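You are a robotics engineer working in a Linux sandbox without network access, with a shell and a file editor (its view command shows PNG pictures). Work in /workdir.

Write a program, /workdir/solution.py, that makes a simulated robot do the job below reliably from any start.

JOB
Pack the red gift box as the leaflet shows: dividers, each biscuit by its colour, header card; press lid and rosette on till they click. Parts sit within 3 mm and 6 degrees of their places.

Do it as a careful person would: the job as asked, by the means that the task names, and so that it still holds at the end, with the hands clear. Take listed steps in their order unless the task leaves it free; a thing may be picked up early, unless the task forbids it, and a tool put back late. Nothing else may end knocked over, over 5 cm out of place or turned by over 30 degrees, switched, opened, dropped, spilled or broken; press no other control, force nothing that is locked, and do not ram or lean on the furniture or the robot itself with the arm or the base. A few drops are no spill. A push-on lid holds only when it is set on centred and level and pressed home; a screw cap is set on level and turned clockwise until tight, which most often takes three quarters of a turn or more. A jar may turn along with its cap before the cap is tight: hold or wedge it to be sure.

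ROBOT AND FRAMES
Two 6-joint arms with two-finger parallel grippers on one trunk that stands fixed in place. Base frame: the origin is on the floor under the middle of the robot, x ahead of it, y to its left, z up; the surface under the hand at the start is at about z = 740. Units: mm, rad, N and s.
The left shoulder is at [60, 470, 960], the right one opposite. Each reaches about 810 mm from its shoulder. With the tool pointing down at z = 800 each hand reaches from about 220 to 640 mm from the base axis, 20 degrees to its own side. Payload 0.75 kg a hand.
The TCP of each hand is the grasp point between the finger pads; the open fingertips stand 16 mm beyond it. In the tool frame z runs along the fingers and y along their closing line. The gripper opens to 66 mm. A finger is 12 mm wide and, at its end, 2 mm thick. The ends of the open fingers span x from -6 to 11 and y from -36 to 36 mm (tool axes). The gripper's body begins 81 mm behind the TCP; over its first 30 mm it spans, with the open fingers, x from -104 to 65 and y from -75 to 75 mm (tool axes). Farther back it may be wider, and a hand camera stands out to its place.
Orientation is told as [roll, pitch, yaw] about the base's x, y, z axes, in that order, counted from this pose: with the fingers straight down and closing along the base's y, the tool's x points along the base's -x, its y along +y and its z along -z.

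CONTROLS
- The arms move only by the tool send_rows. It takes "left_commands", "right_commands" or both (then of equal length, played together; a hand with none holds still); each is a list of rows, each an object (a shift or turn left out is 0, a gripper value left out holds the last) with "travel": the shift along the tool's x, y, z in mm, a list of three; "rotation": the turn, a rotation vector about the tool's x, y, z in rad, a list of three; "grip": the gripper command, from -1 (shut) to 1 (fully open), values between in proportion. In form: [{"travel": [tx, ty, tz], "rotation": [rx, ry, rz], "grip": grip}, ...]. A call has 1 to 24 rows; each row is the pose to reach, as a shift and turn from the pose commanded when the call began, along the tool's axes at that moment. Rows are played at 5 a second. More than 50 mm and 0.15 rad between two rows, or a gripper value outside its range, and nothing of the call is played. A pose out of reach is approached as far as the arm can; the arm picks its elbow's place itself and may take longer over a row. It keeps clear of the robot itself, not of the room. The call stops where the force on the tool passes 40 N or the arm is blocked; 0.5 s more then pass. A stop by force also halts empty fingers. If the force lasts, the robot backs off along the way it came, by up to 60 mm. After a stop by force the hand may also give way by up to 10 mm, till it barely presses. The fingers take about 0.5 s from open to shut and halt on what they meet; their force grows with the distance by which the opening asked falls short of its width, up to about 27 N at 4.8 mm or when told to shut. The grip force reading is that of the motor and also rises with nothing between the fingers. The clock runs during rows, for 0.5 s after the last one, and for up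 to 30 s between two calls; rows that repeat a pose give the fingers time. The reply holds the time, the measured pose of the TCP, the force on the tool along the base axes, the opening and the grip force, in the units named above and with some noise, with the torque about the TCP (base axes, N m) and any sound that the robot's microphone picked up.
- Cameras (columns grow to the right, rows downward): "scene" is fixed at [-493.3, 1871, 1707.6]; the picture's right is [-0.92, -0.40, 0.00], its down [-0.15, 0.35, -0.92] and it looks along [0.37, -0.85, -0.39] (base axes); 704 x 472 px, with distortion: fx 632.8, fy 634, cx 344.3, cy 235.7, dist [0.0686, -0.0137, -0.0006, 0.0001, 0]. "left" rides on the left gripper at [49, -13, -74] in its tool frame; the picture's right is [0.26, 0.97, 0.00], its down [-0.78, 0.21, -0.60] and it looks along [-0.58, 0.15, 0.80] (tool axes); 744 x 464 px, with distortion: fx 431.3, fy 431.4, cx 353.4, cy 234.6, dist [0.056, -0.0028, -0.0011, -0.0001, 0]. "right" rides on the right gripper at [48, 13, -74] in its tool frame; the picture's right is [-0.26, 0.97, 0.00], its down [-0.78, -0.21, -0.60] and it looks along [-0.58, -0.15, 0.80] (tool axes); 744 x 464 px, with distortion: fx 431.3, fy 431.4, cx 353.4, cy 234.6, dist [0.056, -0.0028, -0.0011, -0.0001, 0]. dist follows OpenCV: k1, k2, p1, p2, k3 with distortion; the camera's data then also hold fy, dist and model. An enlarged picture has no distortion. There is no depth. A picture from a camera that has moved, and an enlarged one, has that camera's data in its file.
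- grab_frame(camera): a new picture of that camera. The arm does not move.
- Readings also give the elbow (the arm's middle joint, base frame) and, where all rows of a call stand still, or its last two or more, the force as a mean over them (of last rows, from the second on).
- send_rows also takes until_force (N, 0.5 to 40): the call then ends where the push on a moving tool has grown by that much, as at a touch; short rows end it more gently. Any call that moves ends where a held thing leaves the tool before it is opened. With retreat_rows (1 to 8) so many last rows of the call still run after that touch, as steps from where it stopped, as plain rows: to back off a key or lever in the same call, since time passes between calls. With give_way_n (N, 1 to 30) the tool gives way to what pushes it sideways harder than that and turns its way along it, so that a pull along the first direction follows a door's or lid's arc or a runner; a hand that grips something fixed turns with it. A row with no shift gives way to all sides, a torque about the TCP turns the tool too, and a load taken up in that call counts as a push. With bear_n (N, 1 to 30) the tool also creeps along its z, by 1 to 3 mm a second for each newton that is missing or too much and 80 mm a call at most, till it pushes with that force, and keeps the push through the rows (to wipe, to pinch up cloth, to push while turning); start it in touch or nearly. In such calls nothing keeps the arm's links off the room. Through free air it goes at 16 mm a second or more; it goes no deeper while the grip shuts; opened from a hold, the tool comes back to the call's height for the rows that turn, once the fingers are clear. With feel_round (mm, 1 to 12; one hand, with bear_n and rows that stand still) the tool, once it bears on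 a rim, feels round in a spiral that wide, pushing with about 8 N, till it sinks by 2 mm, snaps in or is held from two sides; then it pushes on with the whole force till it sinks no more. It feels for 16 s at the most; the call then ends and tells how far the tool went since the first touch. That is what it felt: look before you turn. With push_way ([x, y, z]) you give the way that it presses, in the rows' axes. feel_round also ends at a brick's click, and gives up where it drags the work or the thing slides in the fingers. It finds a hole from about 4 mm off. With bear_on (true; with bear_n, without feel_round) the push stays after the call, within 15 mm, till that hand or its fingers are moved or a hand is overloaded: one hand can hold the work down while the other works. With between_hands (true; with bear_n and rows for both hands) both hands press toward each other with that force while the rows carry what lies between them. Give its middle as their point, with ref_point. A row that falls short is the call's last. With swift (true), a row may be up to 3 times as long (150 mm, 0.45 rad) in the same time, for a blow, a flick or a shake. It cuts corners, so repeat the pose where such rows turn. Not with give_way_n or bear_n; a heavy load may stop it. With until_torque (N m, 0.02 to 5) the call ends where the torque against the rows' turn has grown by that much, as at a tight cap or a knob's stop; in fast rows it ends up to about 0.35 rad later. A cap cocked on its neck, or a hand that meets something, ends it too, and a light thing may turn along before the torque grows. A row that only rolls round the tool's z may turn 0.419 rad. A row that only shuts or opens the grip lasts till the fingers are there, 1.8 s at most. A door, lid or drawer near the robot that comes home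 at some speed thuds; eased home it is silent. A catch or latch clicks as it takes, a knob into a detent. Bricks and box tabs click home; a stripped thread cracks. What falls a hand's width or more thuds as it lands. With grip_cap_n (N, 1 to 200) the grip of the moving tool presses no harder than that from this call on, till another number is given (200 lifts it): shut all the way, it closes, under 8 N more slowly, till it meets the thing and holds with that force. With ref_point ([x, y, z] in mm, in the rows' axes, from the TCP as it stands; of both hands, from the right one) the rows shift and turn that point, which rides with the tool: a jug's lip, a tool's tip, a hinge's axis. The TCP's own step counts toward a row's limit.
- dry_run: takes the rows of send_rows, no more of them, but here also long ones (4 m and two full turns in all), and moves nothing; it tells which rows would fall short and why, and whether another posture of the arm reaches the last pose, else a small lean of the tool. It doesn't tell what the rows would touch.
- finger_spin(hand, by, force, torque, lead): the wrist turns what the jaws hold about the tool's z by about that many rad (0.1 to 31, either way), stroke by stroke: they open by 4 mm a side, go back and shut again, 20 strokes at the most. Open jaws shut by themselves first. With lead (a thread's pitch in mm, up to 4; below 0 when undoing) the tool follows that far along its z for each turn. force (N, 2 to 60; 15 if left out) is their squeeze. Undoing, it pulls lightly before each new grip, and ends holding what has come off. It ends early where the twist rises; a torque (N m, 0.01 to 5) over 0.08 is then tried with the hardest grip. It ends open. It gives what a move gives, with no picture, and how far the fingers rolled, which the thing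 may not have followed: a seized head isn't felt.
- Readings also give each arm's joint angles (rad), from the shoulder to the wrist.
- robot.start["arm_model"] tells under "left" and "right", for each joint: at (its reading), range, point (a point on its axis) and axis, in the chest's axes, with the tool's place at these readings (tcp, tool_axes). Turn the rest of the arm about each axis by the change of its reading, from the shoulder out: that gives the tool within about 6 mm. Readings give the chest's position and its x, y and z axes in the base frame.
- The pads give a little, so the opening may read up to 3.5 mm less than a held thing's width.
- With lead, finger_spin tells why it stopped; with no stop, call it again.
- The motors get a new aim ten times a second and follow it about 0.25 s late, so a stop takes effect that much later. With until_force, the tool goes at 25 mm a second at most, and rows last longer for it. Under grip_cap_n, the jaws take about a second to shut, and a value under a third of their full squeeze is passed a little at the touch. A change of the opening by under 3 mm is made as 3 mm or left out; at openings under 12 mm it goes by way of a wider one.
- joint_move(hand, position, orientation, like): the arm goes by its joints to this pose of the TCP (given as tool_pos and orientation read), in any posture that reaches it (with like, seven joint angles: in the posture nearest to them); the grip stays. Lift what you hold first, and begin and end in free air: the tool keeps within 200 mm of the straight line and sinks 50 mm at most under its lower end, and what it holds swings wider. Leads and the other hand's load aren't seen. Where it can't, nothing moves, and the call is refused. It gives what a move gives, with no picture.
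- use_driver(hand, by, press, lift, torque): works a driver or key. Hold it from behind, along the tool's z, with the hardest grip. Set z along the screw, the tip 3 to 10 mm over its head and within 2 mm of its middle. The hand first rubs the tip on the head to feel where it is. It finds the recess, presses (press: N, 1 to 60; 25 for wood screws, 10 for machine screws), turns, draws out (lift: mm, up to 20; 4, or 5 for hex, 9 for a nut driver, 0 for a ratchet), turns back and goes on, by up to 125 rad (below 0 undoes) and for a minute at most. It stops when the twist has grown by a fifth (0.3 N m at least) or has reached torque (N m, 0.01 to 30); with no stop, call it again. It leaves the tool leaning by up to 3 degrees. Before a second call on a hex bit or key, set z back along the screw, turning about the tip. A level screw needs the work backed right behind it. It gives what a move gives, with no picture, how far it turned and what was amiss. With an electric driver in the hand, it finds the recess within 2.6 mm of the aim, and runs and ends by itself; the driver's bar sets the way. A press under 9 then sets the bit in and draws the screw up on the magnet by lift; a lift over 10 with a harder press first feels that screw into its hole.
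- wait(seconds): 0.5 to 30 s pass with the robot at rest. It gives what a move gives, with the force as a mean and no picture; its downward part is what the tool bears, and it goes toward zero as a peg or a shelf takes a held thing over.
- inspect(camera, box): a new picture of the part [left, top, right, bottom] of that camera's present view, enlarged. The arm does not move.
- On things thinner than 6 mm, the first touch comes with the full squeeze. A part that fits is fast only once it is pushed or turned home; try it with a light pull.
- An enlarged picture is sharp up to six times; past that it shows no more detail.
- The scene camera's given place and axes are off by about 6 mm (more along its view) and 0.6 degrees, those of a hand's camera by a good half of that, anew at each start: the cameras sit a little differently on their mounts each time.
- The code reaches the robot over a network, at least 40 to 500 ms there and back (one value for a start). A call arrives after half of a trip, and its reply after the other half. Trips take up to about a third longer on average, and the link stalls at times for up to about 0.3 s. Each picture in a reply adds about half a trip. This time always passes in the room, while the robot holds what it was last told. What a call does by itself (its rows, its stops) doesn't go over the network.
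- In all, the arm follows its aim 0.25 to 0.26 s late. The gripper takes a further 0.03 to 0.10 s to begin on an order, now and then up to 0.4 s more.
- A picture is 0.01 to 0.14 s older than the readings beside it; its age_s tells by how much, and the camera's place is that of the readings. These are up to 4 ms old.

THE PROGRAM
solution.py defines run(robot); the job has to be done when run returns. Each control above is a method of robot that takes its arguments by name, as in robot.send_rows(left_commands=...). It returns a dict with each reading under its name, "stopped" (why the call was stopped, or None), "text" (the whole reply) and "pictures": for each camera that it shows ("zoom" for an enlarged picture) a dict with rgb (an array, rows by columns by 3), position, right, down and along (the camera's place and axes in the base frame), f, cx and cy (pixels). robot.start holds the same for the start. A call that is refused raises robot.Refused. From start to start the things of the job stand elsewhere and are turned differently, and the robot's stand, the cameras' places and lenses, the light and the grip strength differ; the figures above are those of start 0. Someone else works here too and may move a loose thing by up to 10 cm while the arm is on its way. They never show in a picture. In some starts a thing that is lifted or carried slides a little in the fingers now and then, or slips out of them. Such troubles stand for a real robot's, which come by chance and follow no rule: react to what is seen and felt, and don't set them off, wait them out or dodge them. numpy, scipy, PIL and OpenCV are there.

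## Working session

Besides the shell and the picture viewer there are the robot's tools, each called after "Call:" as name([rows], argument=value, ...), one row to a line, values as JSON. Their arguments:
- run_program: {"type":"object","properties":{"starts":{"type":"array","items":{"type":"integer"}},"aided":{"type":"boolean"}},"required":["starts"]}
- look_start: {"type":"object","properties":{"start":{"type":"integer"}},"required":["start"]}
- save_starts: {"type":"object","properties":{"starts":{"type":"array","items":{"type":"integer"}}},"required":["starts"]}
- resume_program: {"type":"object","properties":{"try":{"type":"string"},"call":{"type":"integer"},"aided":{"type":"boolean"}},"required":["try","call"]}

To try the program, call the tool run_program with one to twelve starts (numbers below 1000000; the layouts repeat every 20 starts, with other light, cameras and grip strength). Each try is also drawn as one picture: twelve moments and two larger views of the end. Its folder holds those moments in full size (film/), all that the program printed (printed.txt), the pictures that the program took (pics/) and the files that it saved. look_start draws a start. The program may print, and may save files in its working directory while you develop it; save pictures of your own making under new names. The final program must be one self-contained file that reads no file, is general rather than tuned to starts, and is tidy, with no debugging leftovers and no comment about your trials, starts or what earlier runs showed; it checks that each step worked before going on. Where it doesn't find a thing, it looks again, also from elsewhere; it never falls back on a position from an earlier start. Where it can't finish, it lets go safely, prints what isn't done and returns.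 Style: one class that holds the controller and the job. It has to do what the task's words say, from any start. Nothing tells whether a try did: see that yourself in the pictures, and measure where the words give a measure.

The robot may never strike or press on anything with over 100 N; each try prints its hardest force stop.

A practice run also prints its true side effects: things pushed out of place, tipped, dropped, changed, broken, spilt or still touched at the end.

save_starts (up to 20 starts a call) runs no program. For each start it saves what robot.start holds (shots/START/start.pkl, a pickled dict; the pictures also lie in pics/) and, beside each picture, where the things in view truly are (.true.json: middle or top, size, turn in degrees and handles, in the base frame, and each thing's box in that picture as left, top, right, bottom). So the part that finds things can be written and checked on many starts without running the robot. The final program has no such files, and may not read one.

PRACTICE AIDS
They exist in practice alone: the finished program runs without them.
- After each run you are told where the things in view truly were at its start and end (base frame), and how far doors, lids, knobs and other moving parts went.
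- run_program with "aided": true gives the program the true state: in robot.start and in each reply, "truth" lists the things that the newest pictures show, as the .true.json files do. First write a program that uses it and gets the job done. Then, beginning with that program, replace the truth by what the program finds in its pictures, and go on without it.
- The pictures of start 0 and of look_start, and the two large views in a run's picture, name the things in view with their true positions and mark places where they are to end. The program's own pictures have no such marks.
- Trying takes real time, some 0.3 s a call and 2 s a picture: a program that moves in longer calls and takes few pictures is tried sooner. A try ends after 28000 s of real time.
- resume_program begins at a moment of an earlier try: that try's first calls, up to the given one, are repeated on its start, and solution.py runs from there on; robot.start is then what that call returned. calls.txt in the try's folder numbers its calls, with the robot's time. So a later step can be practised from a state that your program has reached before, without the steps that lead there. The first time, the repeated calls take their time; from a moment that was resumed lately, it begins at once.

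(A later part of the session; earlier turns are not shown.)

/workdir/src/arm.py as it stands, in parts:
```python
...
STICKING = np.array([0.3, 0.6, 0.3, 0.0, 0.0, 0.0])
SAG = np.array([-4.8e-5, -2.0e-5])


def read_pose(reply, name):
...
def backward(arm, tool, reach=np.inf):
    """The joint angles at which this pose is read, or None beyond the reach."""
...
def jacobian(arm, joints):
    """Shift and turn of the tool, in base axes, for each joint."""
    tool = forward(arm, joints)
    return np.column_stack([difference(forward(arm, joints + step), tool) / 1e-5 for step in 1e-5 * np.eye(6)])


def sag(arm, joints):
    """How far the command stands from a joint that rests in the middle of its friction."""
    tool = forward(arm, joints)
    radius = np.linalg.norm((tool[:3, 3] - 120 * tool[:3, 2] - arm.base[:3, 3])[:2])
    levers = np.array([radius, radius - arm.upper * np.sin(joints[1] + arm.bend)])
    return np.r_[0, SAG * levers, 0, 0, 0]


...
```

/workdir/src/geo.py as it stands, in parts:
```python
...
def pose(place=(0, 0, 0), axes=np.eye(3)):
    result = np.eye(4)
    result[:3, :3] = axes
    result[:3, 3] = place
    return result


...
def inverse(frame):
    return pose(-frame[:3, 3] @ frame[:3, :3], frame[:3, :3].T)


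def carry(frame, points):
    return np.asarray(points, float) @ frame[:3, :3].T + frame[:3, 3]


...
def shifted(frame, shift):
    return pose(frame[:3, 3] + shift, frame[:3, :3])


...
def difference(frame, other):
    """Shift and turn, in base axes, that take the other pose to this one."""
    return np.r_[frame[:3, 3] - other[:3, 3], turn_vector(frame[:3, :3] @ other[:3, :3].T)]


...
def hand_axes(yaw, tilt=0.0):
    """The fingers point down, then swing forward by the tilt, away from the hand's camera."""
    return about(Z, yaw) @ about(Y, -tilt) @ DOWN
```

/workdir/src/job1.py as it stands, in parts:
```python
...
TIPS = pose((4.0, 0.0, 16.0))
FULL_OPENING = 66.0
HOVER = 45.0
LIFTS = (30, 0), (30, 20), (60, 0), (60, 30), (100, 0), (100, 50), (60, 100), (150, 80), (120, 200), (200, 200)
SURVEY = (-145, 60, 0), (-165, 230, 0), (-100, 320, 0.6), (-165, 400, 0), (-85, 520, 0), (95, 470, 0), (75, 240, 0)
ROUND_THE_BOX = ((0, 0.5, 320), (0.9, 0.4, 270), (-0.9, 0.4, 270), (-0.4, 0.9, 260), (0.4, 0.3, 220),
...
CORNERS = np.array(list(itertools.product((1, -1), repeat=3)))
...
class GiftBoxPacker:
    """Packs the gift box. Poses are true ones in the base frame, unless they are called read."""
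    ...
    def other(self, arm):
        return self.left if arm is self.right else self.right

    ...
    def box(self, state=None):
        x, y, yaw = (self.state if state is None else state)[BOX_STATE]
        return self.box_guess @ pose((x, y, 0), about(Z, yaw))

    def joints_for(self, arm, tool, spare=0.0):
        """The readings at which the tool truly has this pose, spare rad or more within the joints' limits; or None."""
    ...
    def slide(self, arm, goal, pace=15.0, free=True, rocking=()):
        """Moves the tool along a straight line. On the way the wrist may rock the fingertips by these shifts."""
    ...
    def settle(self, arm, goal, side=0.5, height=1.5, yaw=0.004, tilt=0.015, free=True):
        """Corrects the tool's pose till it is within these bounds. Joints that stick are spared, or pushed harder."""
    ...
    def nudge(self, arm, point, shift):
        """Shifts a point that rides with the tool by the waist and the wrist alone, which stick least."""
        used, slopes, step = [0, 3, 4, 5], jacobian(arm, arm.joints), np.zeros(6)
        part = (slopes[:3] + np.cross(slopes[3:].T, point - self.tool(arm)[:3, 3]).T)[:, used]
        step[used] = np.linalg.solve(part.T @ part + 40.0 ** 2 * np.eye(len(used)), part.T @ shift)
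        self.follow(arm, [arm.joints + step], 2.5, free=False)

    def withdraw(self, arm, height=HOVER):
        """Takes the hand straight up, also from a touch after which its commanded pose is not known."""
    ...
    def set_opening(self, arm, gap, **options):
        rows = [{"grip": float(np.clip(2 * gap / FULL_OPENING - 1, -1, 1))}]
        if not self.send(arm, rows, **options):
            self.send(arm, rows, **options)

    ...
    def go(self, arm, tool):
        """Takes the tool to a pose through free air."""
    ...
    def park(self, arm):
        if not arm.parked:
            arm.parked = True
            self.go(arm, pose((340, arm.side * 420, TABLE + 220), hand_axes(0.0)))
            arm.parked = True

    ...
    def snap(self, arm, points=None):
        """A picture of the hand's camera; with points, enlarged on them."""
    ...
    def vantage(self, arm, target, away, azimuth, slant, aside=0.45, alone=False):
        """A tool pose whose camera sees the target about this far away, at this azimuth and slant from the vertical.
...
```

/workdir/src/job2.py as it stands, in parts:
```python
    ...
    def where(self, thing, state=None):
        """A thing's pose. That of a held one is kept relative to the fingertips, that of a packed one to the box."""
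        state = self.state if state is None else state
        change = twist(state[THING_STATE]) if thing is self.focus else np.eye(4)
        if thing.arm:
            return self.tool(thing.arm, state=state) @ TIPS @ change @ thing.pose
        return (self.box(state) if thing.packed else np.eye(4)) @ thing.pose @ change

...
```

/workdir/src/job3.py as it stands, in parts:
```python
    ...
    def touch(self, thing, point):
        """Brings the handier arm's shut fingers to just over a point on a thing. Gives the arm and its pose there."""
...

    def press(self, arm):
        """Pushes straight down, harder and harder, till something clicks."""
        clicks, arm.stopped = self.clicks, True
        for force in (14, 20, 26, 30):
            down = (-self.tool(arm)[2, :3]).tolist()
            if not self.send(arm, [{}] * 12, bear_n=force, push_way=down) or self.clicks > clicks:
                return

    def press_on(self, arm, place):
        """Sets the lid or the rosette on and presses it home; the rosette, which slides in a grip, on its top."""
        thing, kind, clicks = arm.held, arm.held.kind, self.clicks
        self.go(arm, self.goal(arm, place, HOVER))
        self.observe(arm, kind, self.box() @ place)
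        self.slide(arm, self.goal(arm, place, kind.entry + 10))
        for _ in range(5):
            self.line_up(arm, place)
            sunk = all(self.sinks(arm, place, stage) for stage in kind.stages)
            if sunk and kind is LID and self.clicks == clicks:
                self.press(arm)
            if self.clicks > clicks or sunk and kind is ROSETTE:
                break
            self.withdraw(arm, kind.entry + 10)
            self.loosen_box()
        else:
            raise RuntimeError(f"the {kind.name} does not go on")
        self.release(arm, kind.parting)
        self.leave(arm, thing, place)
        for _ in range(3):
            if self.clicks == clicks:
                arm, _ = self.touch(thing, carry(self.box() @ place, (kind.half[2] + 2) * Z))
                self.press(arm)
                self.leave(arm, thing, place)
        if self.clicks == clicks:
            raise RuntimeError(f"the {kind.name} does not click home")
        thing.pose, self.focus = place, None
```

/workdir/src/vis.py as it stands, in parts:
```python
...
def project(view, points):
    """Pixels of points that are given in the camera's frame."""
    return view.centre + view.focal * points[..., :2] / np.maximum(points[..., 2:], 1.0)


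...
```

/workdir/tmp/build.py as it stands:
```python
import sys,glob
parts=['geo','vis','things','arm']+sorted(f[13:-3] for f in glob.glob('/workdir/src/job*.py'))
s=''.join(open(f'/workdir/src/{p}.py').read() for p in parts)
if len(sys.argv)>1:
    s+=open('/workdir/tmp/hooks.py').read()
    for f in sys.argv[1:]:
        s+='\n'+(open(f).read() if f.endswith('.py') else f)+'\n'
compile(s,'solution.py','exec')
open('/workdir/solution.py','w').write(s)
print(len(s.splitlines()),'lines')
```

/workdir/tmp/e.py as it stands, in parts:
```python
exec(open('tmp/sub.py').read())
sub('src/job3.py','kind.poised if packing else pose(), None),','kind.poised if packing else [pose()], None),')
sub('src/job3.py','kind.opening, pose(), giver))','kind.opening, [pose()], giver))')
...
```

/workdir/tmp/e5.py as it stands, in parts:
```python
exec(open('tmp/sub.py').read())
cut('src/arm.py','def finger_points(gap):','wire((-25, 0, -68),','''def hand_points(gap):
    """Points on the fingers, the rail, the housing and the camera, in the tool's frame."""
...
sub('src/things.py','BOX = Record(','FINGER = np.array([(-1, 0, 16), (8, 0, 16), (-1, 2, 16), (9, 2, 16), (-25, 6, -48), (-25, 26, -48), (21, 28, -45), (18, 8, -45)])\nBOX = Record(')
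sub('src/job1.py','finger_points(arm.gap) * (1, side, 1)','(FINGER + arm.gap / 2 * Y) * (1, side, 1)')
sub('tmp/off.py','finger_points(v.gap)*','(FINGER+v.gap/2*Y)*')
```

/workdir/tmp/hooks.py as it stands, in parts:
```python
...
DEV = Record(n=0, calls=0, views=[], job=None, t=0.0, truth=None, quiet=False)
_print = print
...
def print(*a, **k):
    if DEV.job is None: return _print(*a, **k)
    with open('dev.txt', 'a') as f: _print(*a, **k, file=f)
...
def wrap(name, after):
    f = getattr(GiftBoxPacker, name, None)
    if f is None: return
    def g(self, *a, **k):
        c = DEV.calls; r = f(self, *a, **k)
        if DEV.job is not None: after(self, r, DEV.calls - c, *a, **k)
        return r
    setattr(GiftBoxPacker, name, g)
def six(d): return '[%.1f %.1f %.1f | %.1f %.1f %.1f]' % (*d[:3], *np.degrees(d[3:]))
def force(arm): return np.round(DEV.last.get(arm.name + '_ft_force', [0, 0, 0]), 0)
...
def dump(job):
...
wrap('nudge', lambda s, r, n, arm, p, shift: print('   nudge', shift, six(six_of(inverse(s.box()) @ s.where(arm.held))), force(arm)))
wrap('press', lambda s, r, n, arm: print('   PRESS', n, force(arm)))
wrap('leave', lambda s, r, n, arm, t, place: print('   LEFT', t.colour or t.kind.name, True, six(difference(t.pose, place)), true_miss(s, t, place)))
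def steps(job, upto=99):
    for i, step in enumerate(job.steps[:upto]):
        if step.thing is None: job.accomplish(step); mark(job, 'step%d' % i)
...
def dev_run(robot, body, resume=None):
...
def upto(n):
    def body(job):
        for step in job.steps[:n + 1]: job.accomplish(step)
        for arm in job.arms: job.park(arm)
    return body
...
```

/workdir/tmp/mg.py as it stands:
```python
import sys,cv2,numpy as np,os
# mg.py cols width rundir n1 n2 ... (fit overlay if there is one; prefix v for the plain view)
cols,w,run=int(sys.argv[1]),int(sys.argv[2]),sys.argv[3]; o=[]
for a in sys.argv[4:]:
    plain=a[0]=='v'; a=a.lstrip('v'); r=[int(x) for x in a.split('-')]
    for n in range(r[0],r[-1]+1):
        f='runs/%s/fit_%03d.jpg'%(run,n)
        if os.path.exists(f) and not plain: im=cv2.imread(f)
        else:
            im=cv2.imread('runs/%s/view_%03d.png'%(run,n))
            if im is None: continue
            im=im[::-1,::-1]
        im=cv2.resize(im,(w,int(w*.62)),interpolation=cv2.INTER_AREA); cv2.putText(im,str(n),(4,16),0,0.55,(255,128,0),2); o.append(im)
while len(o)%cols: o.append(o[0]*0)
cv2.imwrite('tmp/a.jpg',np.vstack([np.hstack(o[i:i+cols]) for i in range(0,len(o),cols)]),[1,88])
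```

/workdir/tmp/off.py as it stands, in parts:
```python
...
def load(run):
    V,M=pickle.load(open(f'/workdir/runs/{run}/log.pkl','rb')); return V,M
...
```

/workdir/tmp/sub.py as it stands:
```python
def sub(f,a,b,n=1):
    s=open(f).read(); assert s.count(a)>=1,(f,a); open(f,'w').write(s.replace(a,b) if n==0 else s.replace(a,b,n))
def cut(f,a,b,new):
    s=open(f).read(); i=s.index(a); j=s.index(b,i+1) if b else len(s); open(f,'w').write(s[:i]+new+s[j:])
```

View /workdir/tmp/a.jpg

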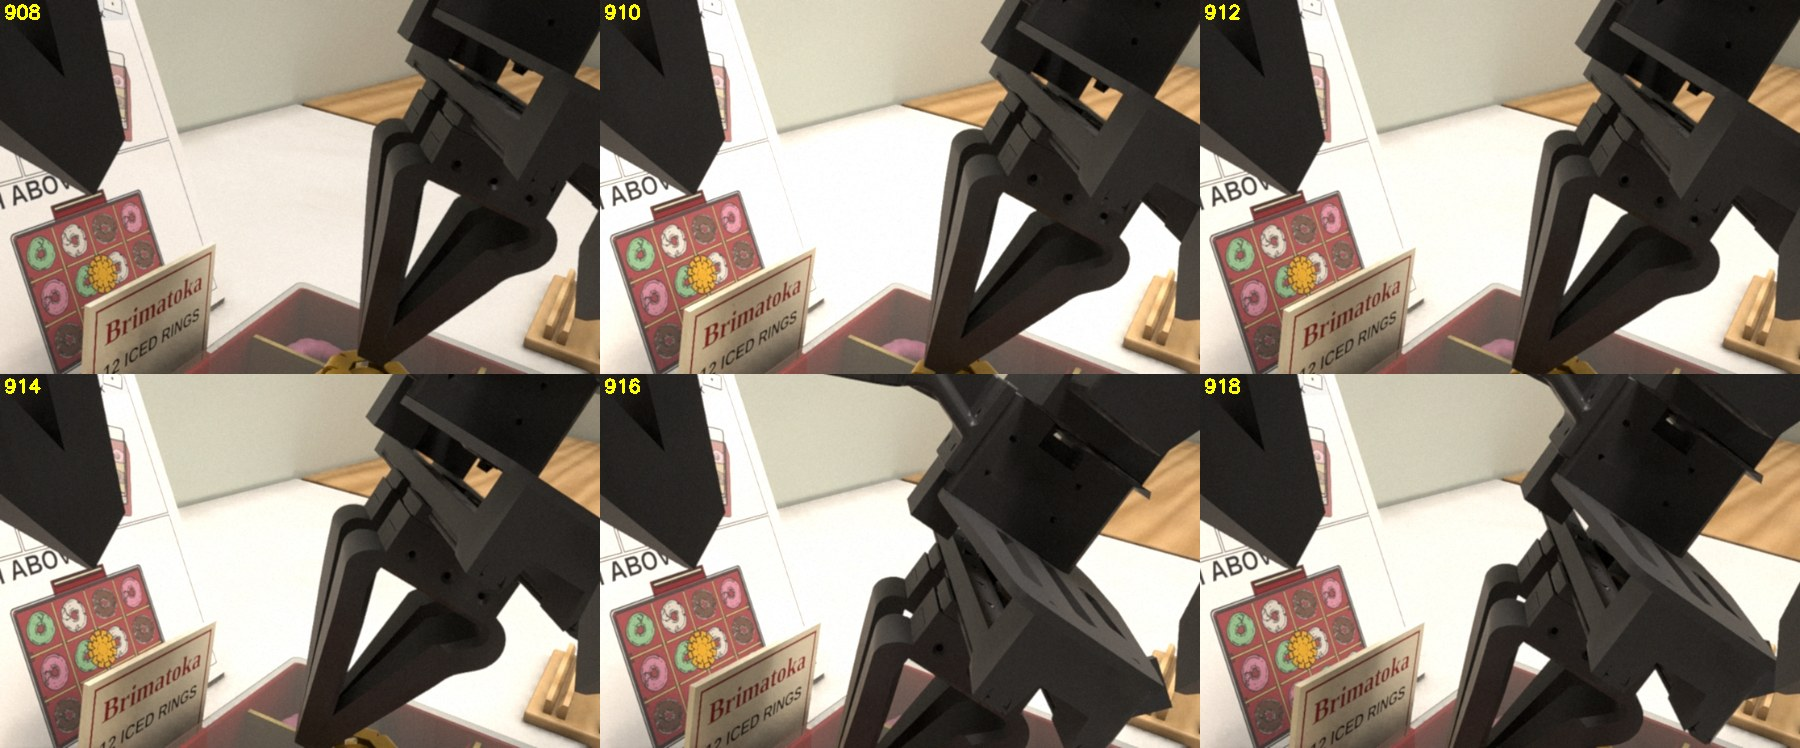

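```bash
cd /workdir && cat > tmp/exp.py <<'E'
LOG=[]
_play=GiftBoxPacker.play
def play(self,arm,commands):
    ok=_play(self,arm,commands)
    if ok: LOG.append((arm.name,backward(arm,arm.aim),arm.joints,np.r_[DEV.last[arm.name+'_ft_force'],DEV.last[arm.name+'_ft_torque']],jacobian(arm,arm.joints),sag(arm,arm.joints)))
    return ok
GiftBoxPacker.play=play
def body(job):
    lid=job.steps[18].thing
    for arm in job.arms: job.park(arm)
    for name,xy in (('right',(-45,-40)),('left',(-45,60))):
        arm=getattr(job,name); other=job.other(arm); job.park(other)
        for yaw,tilt in ((0.5*-arm.side,0.4),(0.5*-arm.side+1.2*arm.side,0.3)):
            tool=pose(carry(job.box(),(*xy,38.5)),hand_axes(yaw,tilt))@inverse(TIPS)
            if job.joints_for(arm,shifted(tool,45*Z)) is None: _print('no reach',name,yaw); continue
            job.set_opening(arm,0.0); job.go(arm,shifted(tool,45*Z)); job.slide(arm,shifted(tool,3*Z),8.0); job.settle(arm,shifted(tool,3*Z)); job.slide(arm,shifted(tool,-1*Z),2.0,free=False)
            q0=arm.joints.copy(); T0=job.tool(arm)@TIPS; Jt=jacobian(arm,q0); Jt=Jt[:3]+np.cross(Jt[3:].T,T0[:3,3]-job.tool(arm)[:3,3]).T
            K=np.array([400,400,400,60,60,60])*1e3
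            for f in (4,8,12,16,20,10,0):
                tq=Jt.T@(-f*Z)
                if not job.play(arm,[q0+sag(arm,q0)+tq/K]*3): break
                _print(name,f,six(difference(job.tool(arm)@TIPS,T0)),force(arm))
                if arm.load>22: break
            job.withdraw(arm)
    pickle.dump(LOG,open('stiff.pkl','wb'))
def run(robot): dev_run(robot,body,('056_start2006','step18'))
E
python tmp/build.py tmp/exp.py
```

```text
2286 lines
```

Call:
resume_program(try="056_start2006", call=808, aided=true)

```text
start 2006: the program ran to its end; ended at 1735 s after 46 calls; force stops 0; side effects: none; picture: runs/058_start2006/film.png
truly, at the start (base frame, mm): long divider middle [464.0, -300.0, 762.0], turned -90.0 degrees; long divider middle [496.0, -300.0, 762.0], turned -90.0 degrees; short divider middle [368.0, -300.0, 762.0], turned -90.0 degrees; short divider middle [400.0, -300.0, 762.0], turned -90.0 degrees; short divider middle [432.0, -300.0, 762.0], turned -90.0 degrees; iced biscuit middle [472.0, 256.0, 752.0], turned -147.0 degrees; iced biscuit middle [386.0, 135.0, 752.0], turned -52.0 degrees; iced biscuit middle [394.0, 200.0, 752.0], turned -35.0 degrees; iced biscuit middle [416.0, 335.0, 752.0], turned 27.0 degrees; iced biscuit middle [463.0, 191.0, 752.0], turned 18.0 degrees; iced biscuit middle [482.0, 321.0, 752.0], turned 155.0 degrees; iced biscuit middle [406.0, 266.0, 752.0], turned -54.0 degrees; iced biscuit middle [526.0, 180.0, 752.0], turned -101.0 degrees; iced biscuit middle [538.0, 244.0, 752.0], turned 119.0 degrees; iced biscuit middle [448.0, 122.0, 752.0], turned -121.0 degrees; iced biscuit middle [515.0, 112.0, 752.0], turned -129.0 degrees
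truly, at the end (base frame, mm): long divider middle [517.0, -56.0, 758.0], turned -90.0 degrees; long divider middle [565.0, -56.0, 758.0], turned -90.0 degrees; short divider middle [540.0, -56.0, 758.0], turned 180.0 degrees; short divider middle [541.0, -105.0, 758.0], turned -180.0 degrees; short divider middle [540.0, -8.0, 758.0], turned 0.0 degrees; iced biscuit middle [493.0, 15.0, 752.0], turned -162.0 degrees; iced biscuit middle [588.0, -128.0, 752.0], turned -66.0 degrees; iced biscuit middle [493.0, -80.0, 752.0], turned -64.0 degrees; iced biscuit middle [493.0, -128.0, 752.0], turned -32.0 degrees; iced biscuit middle [541.0, 16.0, 752.0], turned 2.0 degrees; iced biscuit middle [589.0, 17.0, 752.0], turned -130.0 degrees; iced biscuit middle [540.0, -80.0, 752.0], turned -24.0 degrees; iced biscuit middle [540.0, -128.0, 752.0], turned -131.0 degrees; iced biscuit middle [540.0, -32.0, 752.0], turned 164.0 degrees; iced biscuit middle [589.0, -32.0, 752.0], turned -106.0 degrees; iced biscuit middle [589.0, -80.0, 752.0], turned -114.0 degrees
right 4 [-0.1 -0.1 0.0 | -0.1 -0.1 -0.0] [3. 0. 1.]
right 8 [-0.6 -0.8 -0.1 | -0.2 0.1 -0.1] [0. 0. 3.]
right 12 [-1.1 -1.0 -0.2 | -0.3 0.3 -0.1] [1. 1. 6.]
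right 16 [-1.2 -1.1 -0.3 | -0.4 0.3 0.0] [7. 7. 7.]
right 20 [-1.9 -1.8 -0.2 | -0.5 0.6 -0.2] [3. 1. 9.]
right 10 [-1.9 -1.9 -0.0 | -0.5 0.6 -0.2] [4. 5. 6.]
right 0 [-0.7 -0.7 0.7 | -0.3 0.2 -0.2] [-6. -5.  0.]
right 4 [-0.2 -0.1 -0.7 | 0.1 -0.1 0.0] [10. 10.  2.]
right 8 [-1.0 -0.4 -0.7 | 0.0 0.1 -0.1] [ -8. -11.   3.]
right 12 [-1.3 -0.4 -0.8 | -0.0 0.2 -0.1] [-5. -6.  4.]
right 16 [-1.2 -0.4 -1.0 | 0.1 0.2 -0.1] [8. 7. 9.]
right 20 [-1.2 -0.4 -1.1 | 0.1 0.2 -0.1] [ 7.  6. 10.]
right 10 [-1.3 -0.5 -0.9 | 0.1 0.2 -0.1] [-6. -7.  4.]
right 0 [-1.6 -0.5 -0.5 | 0.1 0.3 -0.2] [-9. -7. -1.]
left 4 [-0.5 0.4 0.0 | 0.1 0.2 0.0] [-6.  8.  1.]
left 8 [-1.1 0.7 0.0 | 0.2 0.2 0.1] [-4.  6.  2.]
left 12 [-1.2 0.8 -0.2 | 0.2 0.2 0.0] [ 10. -13.   6.]
left 16 [-1.8 1.5 -0.1 | 0.3 0.5 0.3] [ 4. -5.  7.]
left 20 [-1.8 1.6 -0.3 | 0.3 0.5 0.2] [ 3. -6. 10.]
left 10 [-1.6 1.6 -0.2 | 0.3 0.5 0.1] [ 8. -9.  6.]
left 0 [-1.0 1.2 0.2 | 0.2 0.3 0.2] [-4.  6.  0.]
no reach left 0.7
```

```bash
cd /workdir && cat > tmp/stiff.py <<'E'
import pickle,sys,glob,numpy as np
np.set_printoptions(precision=2,suppress=True,linewidth=200)
for f in sorted(glob.glob('runs/%s*/stiff.pkl'%sys.argv[1])):
  L=pickle.load(open(f,'rb'))
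  for name in ('left','right'):
    D=np.array([l[1]-l[2] for l in L if l[0]==name]); S=np.array([l[5] for l in L if l[0]==name])
    Tq=np.array([l[4].T@np.r_[l[3][:3],1e3*l[3][3:]] for l in L if l[0]==name])/1e3
    if len(D)<5: continue
    for j in range(6):
        A=np.column_stack([Tq[:,j],np.ones(len(D))]); c,res,_,_=np.linalg.lstsq(A,D[:,j]-S[:,j],rcond=None)
        A2=np.column_stack([D[:,j]-S[:,j],np.ones(len(D))]); c2=np.linalg.lstsq(A2,Tq[:,j],rcond=None)[0]
        print(name,j,len(D),'K %.0f..%.0f off %.4f'%(-c2[0],-1/c[0],c[1]),'resid %.4f'%np.std(A@c-D[:,j]+S[:,j]),'range',Tq[:,j].min().round(2),Tq[:,j].max().round(2))
E
python tmp/stiff.py 058
```

```text
left 0 12 K 75..1601 off 0.0009 resid 0.0015 range -1.3 0.42
left 1 12 K 215..279 off 0.0031 resid 0.0061 range -7.17 1.3
left 2 12 K 202..1603 off 0.0058 resid 0.0052 range -6.64 2.34
left 3 12 K 40..107 off -0.0014 resid 0.0022 range -0.13 0.41
left 4 12 K 148..347 off -0.0009 resid 0.0056 range -3.18 1.64
left 5 12 K 4..58 off 0.0002 resid 0.0020 range -0.06 0.05
right 0 31 K 13..26531 off -0.0002 resid 0.0010 range -1.55 0.87
right 1 31 K 228..334 off 0.0056 resid 0.0052 range -7.37 2.24
right 2 31 K 245..754 off 0.0000 resid 0.0052 range -5.77 3.38
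right 3 31 K 49..72 off 0.0001 resid 0.0025 range -0.9 0.46
right 4 31 K 135..723 off 0.0008 resid 0.0042 range -2.44 2.43
right 5 31 K 2..93 off -0.0009 resid 0.0030 range -0.09 0.09
```

```bash
cd /workdir && cat > tmp/exp.py <<'E'
def body(job):
    for arm in job.arms: job.park(arm)
    out=[]
    for name,xy,cases in (('right',(0,-30),((0.0,0.45,60),(0.0,0.45,40),(0.7,0.3,50))),):
        arm=getattr(job,name); other=job.other(arm); job.park(other)
        for yaw,tilt,kw in cases:
            tool=pose(carry(job.box(),(*xy,38.5)),hand_axes(yaw+0.5,tilt))@inverse(TIPS)
            if job.joints_for(arm,shifted(tool,45*Z)) is None: _print('no reach',name,yaw); continue
            job.set_opening(arm,0.0); job.go(arm,shifted(tool,45*Z))
            tip=(tool@TIPS)[:3,3]
            job.go(other,job.vantage(other,tip+10*Z,230,yaw+0.5-np.pi/2,1.0,0.33))
            job.slide(arm,shifted(tool,3*Z),8.0); job.settle(arm,shifted(tool,3*Z)); job.slide(arm,shifted(tool,-1*Z),2.0,free=False)
            q0=arm.joints.copy(); T0=job.tool(arm)@TIPS; Jt=jacobian(arm,q0); Jt=Jt[:3]+np.cross(Jt[3:].T,T0[:3,3]-job.tool(arm)[:3,3]).T
            K=np.array([200,200,200,kw,kw,kw])*1e3
            for f in (0,8,16,24,28):
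                tq=Jt.T@(-f*Z)
                if not job.play(arm,[q0+sag(arm,q0)+tq/K]*5): break
                v=job.snap(other,tip+CORNERS*12); C=inverse(v.camera); p=project(v,carry(C,(job.tool(arm)@TIPS)[:3,3])); sc=v.focal/carry(C,tip)[2]
                im=np.clip(v.rgb,0,255).astype(np.uint8)[:,:,::-1].copy(); p0=project(v,carry(C,T0[:3,3]))
                cv2.drawMarker(im,tuple(int(a) for a in p),(0,255,255),0,14,1)
                out.append(cv2.getRectSubPix(im,(200,200),tuple(map(float,p0)))[::-1,::-1])
                _print(name,kw,f,six(difference(job.tool(arm)@TIPS,T0)),force(arm),'px/mm %.1f'%sc)
            while len(out)%5: out.append(0*out[0])
            job.withdraw(arm)
    cv2.imwrite('tips.png',np.vstack([np.hstack(out[i:i+5]) for i in range(0,len(out),5)]))
def run(robot): dev_run(robot,body,('056_start2006','step18'))
E
python tmp/build.py tmp/exp.py
```

```text
2286 lines
```

Call:
resume_program(try="056_start2006", call=808)

```text
start 2006: the program ran to its end; ended at 1739 s after 56 calls; force stops 0; side effects: none; picture: runs/059_start2006/film.png
truly, at the start (base frame, mm): long divider middle [464.0, -300.0, 762.0], turned -90.0 degrees; long divider middle [496.0, -300.0, 762.0], turned -90.0 degrees; short divider middle [368.0, -300.0, 762.0], turned -90.0 degrees; short divider middle [400.0, -300.0, 762.0], turned -90.0 degrees; short divider middle [432.0, -300.0, 762.0], turned -90.0 degrees; iced biscuit middle [472.0, 256.0, 752.0], turned -147.0 degrees; iced biscuit middle [386.0, 135.0, 752.0], turned -52.0 degrees; iced biscuit middle [394.0, 200.0, 752.0], turned -35.0 degrees; iced biscuit middle [416.0, 335.0, 752.0], turned 27.0 degrees; iced biscuit middle [463.0, 191.0, 752.0],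 turned 18.0 degrees; iced biscuit middle [482.0, 321.0, 752.0], turned 155.0 degrees; iced biscuit middle [406.0, 266.0, 752.0], turned -54.0 degrees; iced biscuit middle [526.0, 180.0, 752.0], turned -101.0 degrees; iced biscuit middle [538.0, 244.0, 752.0], turned 119.0 degrees; iced biscuit middle [448.0, 122.0, 752.0], turned -121.0 degrees; iced biscuit middle [515.0, 112.0, 752.0], turned -129.0 degrees
truly, at the end (base frame, mm): long divider middle [516.0, -57.0, 758.0], turned -90.0 degrees; long divider middle [565.0, -57.0, 758.0], turned -90.0 degrees; short divider middle [540.0, -57.0, 758.0], turned 180.0 degrees; short divider middle [541.0, -105.0, 758.0], turned -180.0 degrees; short divider middle [540.0, -9.0, 758.0], turned 0.0 degrees; iced biscuit middle [493.0, 14.0, 752.0], turned -162.0 degrees; iced biscuit middle [588.0, -129.0, 752.0], turned -66.0 degrees; iced biscuit middle [492.0, -81.0, 752.0], turned -64.0 degrees; iced biscuit middle [493.0, -129.0, 752.0], turned -32.0 degrees; iced biscuit middle [541.0, 15.0, 752.0], turned 2.0 degrees; iced biscuit middle [589.0, 16.0, 752.0], turned -130.0 degrees; iced biscuit middle [540.0, -81.0, 752.0], turned -24.0 degrees; iced biscuit middle [540.0, -129.0, 752.0], turned -131.0 degrees; iced biscuit middle [540.0, -33.0, 752.0], turned 164.0 degrees; iced biscuit middle [589.0, -33.0, 752.0], turned -106.0 degrees; iced biscuit middle [589.0, -81.0, 752.0], turned -114.0 degrees
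right 60 0 [0.0 0.4 0.2 | 0.1 -0.0 -0.2] [0 0 0] px/mm 5.7
right 60 8 [-0.4 0.1 -0.3 | 0.1 0.0 -0.1] [0 0 0] px/mm 5.7
right 60 16 [-1.7 -0.9 -0.6 | -0.0 0.3 -0.1] [0 0 0] px/mm 5.7
right 60 24 [-2.3 -1.7 -0.7 | -0.4 0.4 -0.1] [0 0 0] px/mm 5.7
right 60 28 [-2.4 -1.8 -0.9 | -0.4 0.4 -0.1] [0 0 0] px/mm 5.7
right 40 0 [-0.0 0.1 -0.0 | 0.0 0.0 0.0] [0 0 0] px/mm 5.7
right 40 8 [-1.4 -0.5 -0.4 | -0.1 0.1 0.1] [0 0 0] px/mm 5.7
right 40 16 [-3.1 -2.4 -0.9 | -0.5 0.7 -0.1] [0 0 0] px/mm 5.7
right 40 24 [-4.1 -3.4 -1.1 | -0.7 0.8 -0.2] [0 0 0] px/mm 5.7
right 40 28 [-4.8 -3.9 -1.2 | -0.8 0.9 -0.4] [0 0 0] px/mm 5.7
right 50 0 [-0.2 -0.7 0.1 | -0.2 0.0 0.1] [0 0 0] px/mm 5.7
right 50 8 [-0.2 -0.8 -0.4 | -0.2 0.0 0.1] [0 0 0] px/mm 5.7
right 50 16 [-0.8 -1.6 -0.4 | -0.3 -0.2 0.4] [0 0 0] px/mm 5.7
right 50 24 [-1.6 -2.0 -0.8 | -0.4 -0.0 0.3] [0 0 0] px/mm 5.7
right 50 28 [-1.8 -2.1 -1.0 | -0.4 0.1 0.4] [0 0 0] px/mm 5.7
```

View /workdir/runs/059_start2006/tips.png

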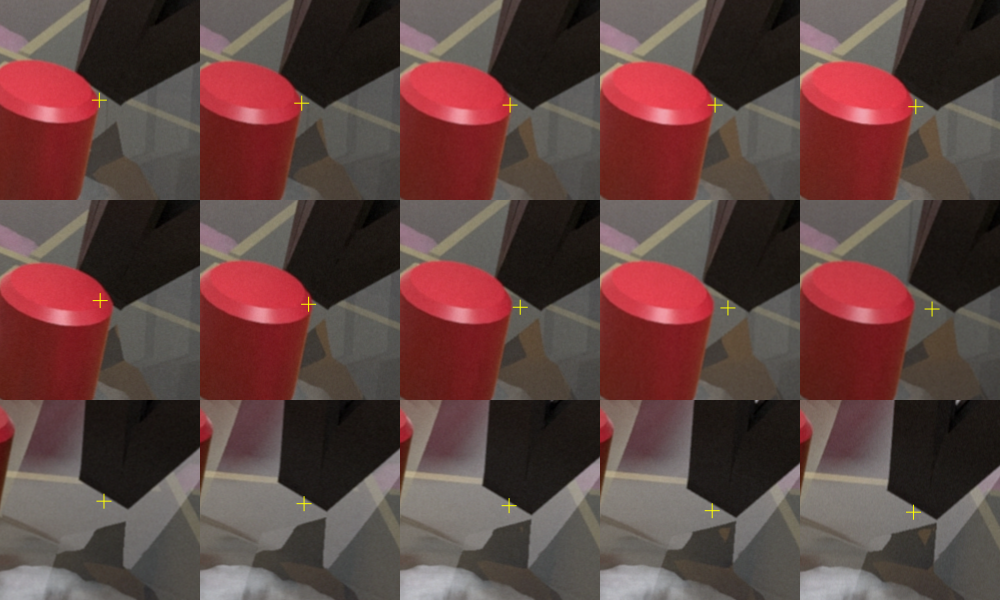

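```bash
cd /workdir && python - <<'E'
exec(open('tmp/sub.py').read())
A,J1,J3='src/arm.py','src/job1.py','src/job3.py'
sub(A,"SAG = np.array([-4.8e-5, -2.0e-5])\n","SAG = np.array([-4.8e-5, -2.0e-5])\nSTIFFNESS = np.array([200e3, 200e3, 200e3, 80e3, 110e3, 60e3])\n")
sub(A,'''def sag(arm, joints):''','''def point_jacobian(arm, joints, lever):
    """Shift of a point that rides with the tool at this lever from it, in base axes, for each joint."""
    slopes = jacobian(arm, joints)
    return slopes[:3] + np.cross(slopes[3:].T, lever).T


def sag(arm, joints):''')
sub(J1,'''        used, slopes, step = [0, 3, 4, 5], jacobian(arm, arm.joints), np.zeros(6)
        part = (slopes[:3] + np.cross(slopes[3:].T, point - self.tool(arm)[:3, 3]).T)[:, used]
''','''        used, step = [0, 3, 4, 5], np.zeros(6)
        part = point_jacobian(arm, arm.joints, point - self.tool(arm)[:3, 3])[:, used]
''')
cut(J3,'    def press(self, arm):','    def press_on(','''    def press(self, arm):
        """Pushes straight down, harder and harder, till something clicks, and eases off again.

        Each joint is commanded on by as much as it gives under the push, so that the fingertips stay where they are.
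        """
        clicks, rest = self.clicks, arm.joints + sag(arm, arm.joints)
        give = point_jacobian(arm, arm.joints, self.tool(arm)[:3, :3] @ TIPS[:3, 3]).T @ -Z / STIFFNESS
        force = 0.0
        while self.clicks == clicks and arm.load < HARDEST_PUSH and force < 1.3 * HARDEST_PUSH:
            if not self.play(arm, [rest + (force + more) * give for more in (1, 2, 3, 4, 4, 4)]):
                return
            force += 4
        self.play(arm, [rest + less * give for less in np.linspace(force, 0, 8)])

''')
sub(J1,"HOVER = 45.0\n","HOVER = 45.0\nHARDEST_PUSH = 31.0\n")
sub(J3,'''                arm, _ = self.touch(thing, carry(self.box() @ place, (kind.half[2] + 2) * Z))
                self.press(arm)
''','''                arm, tool = self.touch(thing, carry(self.box() @ place, (kind.half[2] + 2) * Z))
                corner = FINGER_CORNER * (tool[2, 0] < -0.1)
                self.slide(arm, shifted(tool @ pose(-corner), -Z), 2.0, free=False)
                self.press(arm)
''')
sub(J1,"FULL_OPENING = 66.0\n","FINGER_CORNER = 4.0 * X\nFULL_OPENING = 66.0\n")
sub('tmp/hooks.py',"wrap('press', lambda s, r, n, arm: print('   PRESS', n, force(arm)))","""_press = GiftBoxPacker.press
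def press(self, arm):
    T0, play, n = self.tool(arm) @ TIPS, self.play, DEV.calls; o = []
    def spy(a, c):
        r = play(a, c); o.append('%s%s' % (np.round(difference(self.tool(arm) @ TIPS, T0)[:3], 1), force(arm))); return r
    self.play = spy
    try: _press(self, arm)
    finally: del self.play
    print('   PRESS', DEV.calls - n, force(arm), 'tilt %.2f' % np.arccos(-T0[2, 2]), *o)
GiftBoxPacker.press = press""")
E
cat > tmp/exp.py <<'E'
def run(robot): dev_run(robot,upto(19),('056_start2006','step17'))
E
python tmp/build.py tmp/exp.py
```

```text
2287 lines
```

Call:
resume_program(try="056_start2006", call=770, aided=true)

```text
start 2006: the program ran to its end; ended at 1736 s after 83 calls; force stops 0; side effects: none; picture: runs/060_start2006/film.png
truly, at the start (base frame, mm): long divider middle [464.0, -300.0, 762.0], turned -90.0 degrees; long divider middle [496.0, -300.0, 762.0], turned -90.0 degrees; short divider middle [368.0, -300.0, 762.0], turned -90.0 degrees; short divider middle [400.0, -300.0, 762.0], turned -90.0 degrees; short divider middle [432.0, -300.0, 762.0], turned -90.0 degrees; iced biscuit middle [472.0, 256.0, 752.0], turned -147.0 degrees; iced biscuit middle [386.0, 135.0, 752.0], turned -52.0 degrees; iced biscuit middle [394.0, 200.0, 752.0], turned -35.0 degrees; iced biscuit middle [416.0, 335.0, 752.0], turned 27.0 degrees; iced biscuit middle [463.0, 191.0, 752.0], turned 18.0 degrees; iced biscuit middle [482.0, 321.0, 752.0], turned 155.0 degrees; iced biscuit middle [406.0, 266.0, 752.0], turned -54.0 degrees; iced biscuit middle [526.0, 180.0, 752.0], turned -101.0 degrees; iced biscuit middle [538.0, 244.0, 752.0], turned 119.0 degrees; iced biscuit middle [448.0, 122.0, 752.0], turned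 -121.0 degrees; iced biscuit middle [515.0, 112.0, 752.0], turned -129.0 degrees
truly, at the end (base frame, mm): long divider middle [518.0, -56.0, 758.0], turned -90.0 degrees; long divider middle [566.0, -56.0, 758.0], turned -90.0 degrees; short divider middle [542.0, -56.0, 758.0], turned 180.0 degrees; short divider middle [542.0, -104.0, 758.0], turned -180.0 degrees; short divider middle [542.0, -8.0, 758.0], turned 0.0 degrees; iced biscuit middle [495.0, 16.0, 752.0], turned -162.0 degrees; iced biscuit middle [590.0, -128.0, 752.0], turned -66.0 degrees; iced biscuit middle [494.0, -79.0, 752.0], turned -64.0 degrees; iced biscuit middle [494.0, -128.0, 752.0], turned -32.0 degrees; iced biscuit middle [543.0, 16.0, 752.0], turned 2.0 degrees; iced biscuit middle [590.0, 17.0, 752.0], turned -130.0 degrees; iced biscuit middle [542.0, -80.0, 752.0], turned -24.0 degrees; iced biscuit middle [542.0, -128.0, 752.0], turned -131.0 degrees; iced biscuit middle [542.0, -32.0, 752.0], turned 164.0 degrees; iced biscuit middle [590.0, -32.0, 752.0], turned -106.0 degrees; iced biscuit middle [591.0, -79.0, 752.0], turned -114.0 degrees
```

```bash
cd /workdir && grep -v "settle\|  fit" runs/060_start2006/dev.txt | cut -c1-420; python tmp/drift.py 060
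```

```text
== mark surveyed call 770 t 0 view 0 cpu 1
PICK lid None right cost 2.0 at [ 635.22 -331.45]  to [ 0.   0.  37.5] offset 0.0 tilt 0.45 call 770 view 0
   sight True v0 103/106 rest 0/0 s6 96% in box [95.9 -273.9 8.3 | -0.1 -0.2 -22.0] 
   slide True [-1.3 -0.1 -0.6 | -0.1 0.0 0.1] [3. 1. 1.] gap 33.9 call 774
   slide True [-0.0 -0.2 0.3 | -0.0 -0.1 -0.1] [5. 2. 0.] gap 33.9 call 776
   slide True [-1.3 0.0 -6.2 | -0.1 0.7 -0.2] [10.  2. -2.] gap 16.8 call 778
   slide True [-0.9 -1.3 -0.5 | -0.0 0.2 -0.1] [-7. -5. -1.] gap 16.8 call 783
   sight True v1 156/220 rest 243/354 s6 65% in box [-0.2 -1.5 56.4 | 0.1 0.7 -0.1] in hand [-0.2 0.1 -0.1 | -0.2 0.5 0.1]
   slide True [0.3 -0.8 -1.3 | -0.0 0.2 -0.2] [ 2.  0. -1.] gap 16.8 call 786
   sight True v3 150/228 rest 206/318 s3 57% in box [0.4 -1.2 48.1 | -0.0 0.2 -0.2] in hand [-0.2 -0.1 -0.2 | -0.2 0.5 0.1]
   slide True [0.6 0.4 4.8 | 0.3 -0.2 -0.0] [-9. -8.  1.] gap 16.8 call 791
   sight True v5 139/208 rest 181/286 s4 45% in box [0.9 0.4 38.2 | 0.1 0.2 0.2] in hand [-0.2 -0.1 0.0 | -0.2 0.8 0.2]
   SINKS -4 True height 0.7
   call 797 send_rows stopped: None | right joints allow a turn about the tool's z of: [2.618, -3.316] heard: snap
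   PRESS 5 [-12. -12.  -2.] tilt 0.46 [-0. -0. -0.][4. 6. 4.] [-0.1  0.1 -0.2][0. 0. 9.] [-0.2  0.  -0.4][ 4.  4. 13.] [-0.9 -0.3 -1.7][13. 12. 16.] [-1.5 -0.8 -0.7][-12. -12.  -2.]
   slide True [-0.2 1.1 -2.5 | 0.1 0.4 0.2] [ 7.  7. -2.] gap 33.6 call 800
   sight True v7 182/253 rest 242/362 s11 68% in box [-0.2 -0.1 37.2 | 0.0 0.1 -0.0] 
   LEFT lid True [-0.2 -0.1 -0.3 | 0.0 0.1 -0.0] 
== mark step18 call 803 t 1645 view 9 cpu 5
PICK rosette None right cost 3.6 at [ 387.72 -446.2 ]  to [ 0.  0. 53.] offset 0.0 tilt 0.45 call 803 view 9
   sight True v9 51/52 rest 0/0 s0 100% in box [-151.0 -387.0 13.1 | 0.0 0.0 -105.0] 
   slide True [0.1 2.0 -1.3 | 0.3 -0.0 -0.0] [ 7.  3. -2.] gap 59.6 call 808
   slide True [-0.8 0.9 -0.1 | 0.0 -0.0 0.3] [ 2. -1. -1.] gap 59.6 call 811
   slide True [-0.4 1.3 -1.5 | 0.3 0.2 -0.1] [ 2.  0. -2.] gap 42.8 call 814
   slide True [0.5 -0.0 1.6 | 0.1 0.1 0.0] [-1. -2.  0.] gap 42.8 call 818
   sight True v10 95/126 rest 232/591 s10 73% in box [1.1 -0.5 77.3 | 2.2 -2.5 45.4] in hand [0.5 0.2 1.7 | -0.9 -3.0 0.1]
   slide True [1.0 -0.8 1.6 | -0.1 -0.0 0.2] [4. 3. 1.] gap 42.8 call 821
   sight True v12 89/119 rest 193/551 s2 72% in box [-0.1 0.4 72.4 | 0.4 0.3 44.8] in hand [0.6 0.2 1.7 | -1.1 -2.8 0.1]
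   slide True [-0.8 0.3 -1.7 | -0.1 0.0 0.1] [-5. -4. -2.] gap 42.8 call 826
   sight True v14 91/118 rest 224/542 s2 75% in box [-0.3 0.6 59.1 | 0.4 -1.0 45.2] in hand [0.4 0.2 2.0 | -1.1 -3.9 0.1]
   SINKS 8 True height 6.5
   slide True [1.6 1.7 2.3 | 0.1 -0.2 0.2] [10.  9.  3.] gap 42.8 call 830
   sight True v16 70/94 rest 165/439 s4 71% in box [0.5 1.1 54.4 | 0.3 -0.7 45.1] in hand [0.5 0.1 2.0 | -1.2 -4.4 0.2]
   SINKS -1 True height 1.7
   slide True [-0.5 -1.1 -6.8 | -0.3 0.2 0.0] [10.  8. -1.] gap 55.7 call 834
   sight True v18 75/121 rest 230/571 s5 57% in box [-0.4 0.5 54.9 | 0.0 -0.8 45.0] 
   LEFT rosette True [-0.4 0.5 1.9 | 0.3 -0.7 -0.0] 
   slide True [0.4 0.8 -0.9 | 0.1 0.1 -0.1] [11. 10.  1.] gap 0.0 call 841
   slide True [-0.0 0.4 3.7 | 0.2 -0.0 -0.2] [-6. -6. -1.] gap 0.0 call 842
   call 846 send_rows stopped: None | right joints allow a turn about the tool's z of: [2.793, -3.142] heard: snap
   PRESS 5 [ 7.  7. -0.] tilt 0.30 [-1.1 -0.  -0.9][-2. -1.  1.] [-2.4 -1.3 -2.5][-17. -15.   4.] [-2.2 -1.  -3.2][-8. -6. 12.] [-2.3 -1.1 -4.2][ 8.  6. 19.] [-0.3  0.7 -3.1][ 7.  7. -0.]
   slide True [-1.2 -1.1 -8.8 | -0.5 0.6 -0.0] [-5. -5. -5.] gap 0.0 call 848
   sight True v21 86/103 rest 277/594 s7 84% in box [-0.3 -0.0 56.1 | -1.8 1.5 45.0] 
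   LEFT rosette True [-0.3 -0.0 3.1 | -2.2 0.7 0.0] 
== mark step19 call 851 t 1726 view 23 cpu 11
calls 853 views 23 cpu 11
## runs/060_start2006
0 772 close_on surveyed box 541.0 -56.3 n11 mean 0.4 -0.0 max 1.3
5 792 watch surveyed box 542.0 -56.3 n11 mean -0.3 0.2 max 1.3
7 802 watch surveyed box 541.0 -57.0 n11 mean 0.1 0.5 max 1.4
16 831 watch step18 box 541.0 -56.3 n11 mean 0.6 0.3 max 1.7
18 836 watch step18 box 541.5 -56.3 n11 mean 0.1 0.3 max 1.4
21 850 watch step18 box 542.0 -56.0 n11 mean 0.3 0.3 max 1.4
```

```bash
cd /workdir && python tmp/mg.py 2 744 060_start2006 18 19 21 22
```

```text
(no output)
```

View /workdir/tmp/a.jpg

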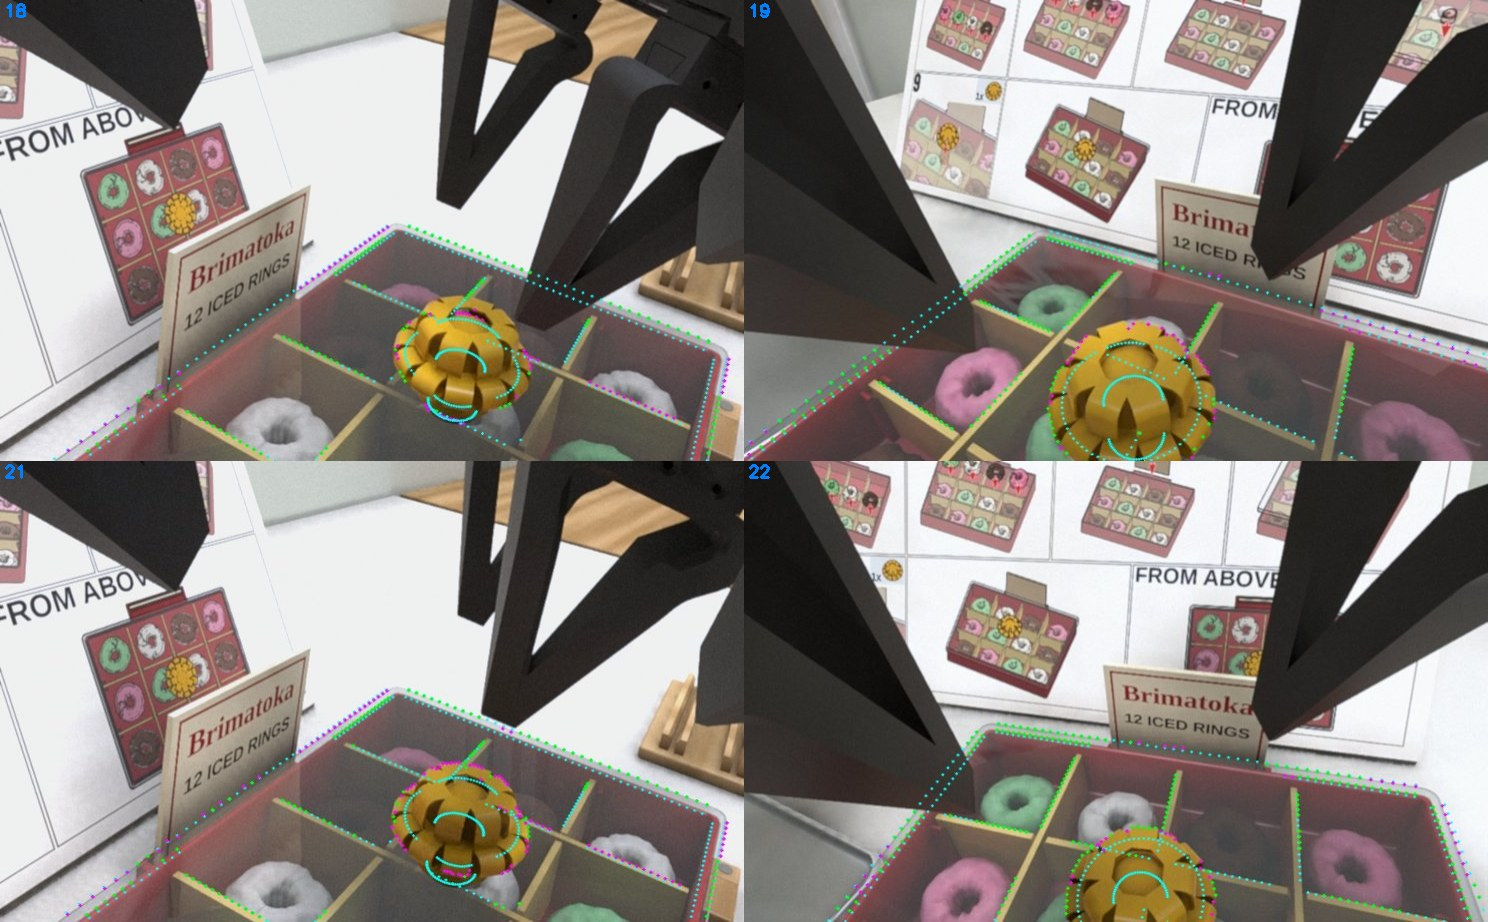

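```bash
cd /workdir && python - <<'E'
exec(open('tmp/sub.py').read())
A,J1,J3='src/arm.py','src/job1.py','src/job3.py'
cut(J3,'    def press(self, arm):','    def press_on(','''    def press(self, arm, tool):
        """Pushes straight down at this pose, harder and harder, till something clicks, and eases off again.

        Each joint is commanded on by as much as it gives under the push, so that the fingertips stay where they are.
        """
        clicks, joints, force = self.clicks, self.joints_for(arm, tool), 0.0
        joints = arm.joints if joints is None else joints
        give = point_jacobian(arm, joints, tool[:3, :3] @ TIPS[:3, 3]).T @ -Z / STIFFNESS
        lead = np.where(give > 0, *arm.lead) * (np.abs(give) > 0.3 * np.abs(give).max())
        rest = joints + sag(arm, joints)
        while self.clicks == clicks and max(force, arm.load) < HARDEST_PUSH:
            if not self.play(arm, [rest + lead + (force + more) * give for more in (1, 2, 3, 3, 3)]):
                return
            force += 3
        self.play(arm, [rest + share * (lead + force * give) for share in np.linspace(1, 0, 8)])

''')
sub(J3,'''                corner = FINGER_CORNER * (tool[2, 0] < -0.1)
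                self.slide(arm, shifted(tool @ pose(-corner), -Z), 2.0, free=False)
                self.press(arm)
''','''                tool = tool @ pose(-FINGER_CORNER * (tool[2, 0] < -0.1))
                self.slide(arm, tool, 2.0, free=False)
                self.press(arm, shifted(tool, -2 * Z))
''')
sub(J3,"                self.press(arm)\n","                self.press(arm, self.tool(arm))\n")
sub('tmp/hooks.py',"def press(self, arm):\n    T0, play, n = self.tool(arm) @ TIPS,","def press(self, arm, tool):\n    T0, play, n = tool @ TIPS,")
sub('tmp/hooks.py',"try: _press(self, arm)","try: _press(self, arm, tool)")
E
grep -n "FINGER_CORNER" src/*.py; python tmp/build.py tmp/full.py
```

```text
src/job1.py:10:FINGER_CORNER = 4.0 * X
src/job3.py:462:                tool = tool @ pose(-FINGER_CORNER * (tool[2, 0] < -0.1))
2289 lines
```

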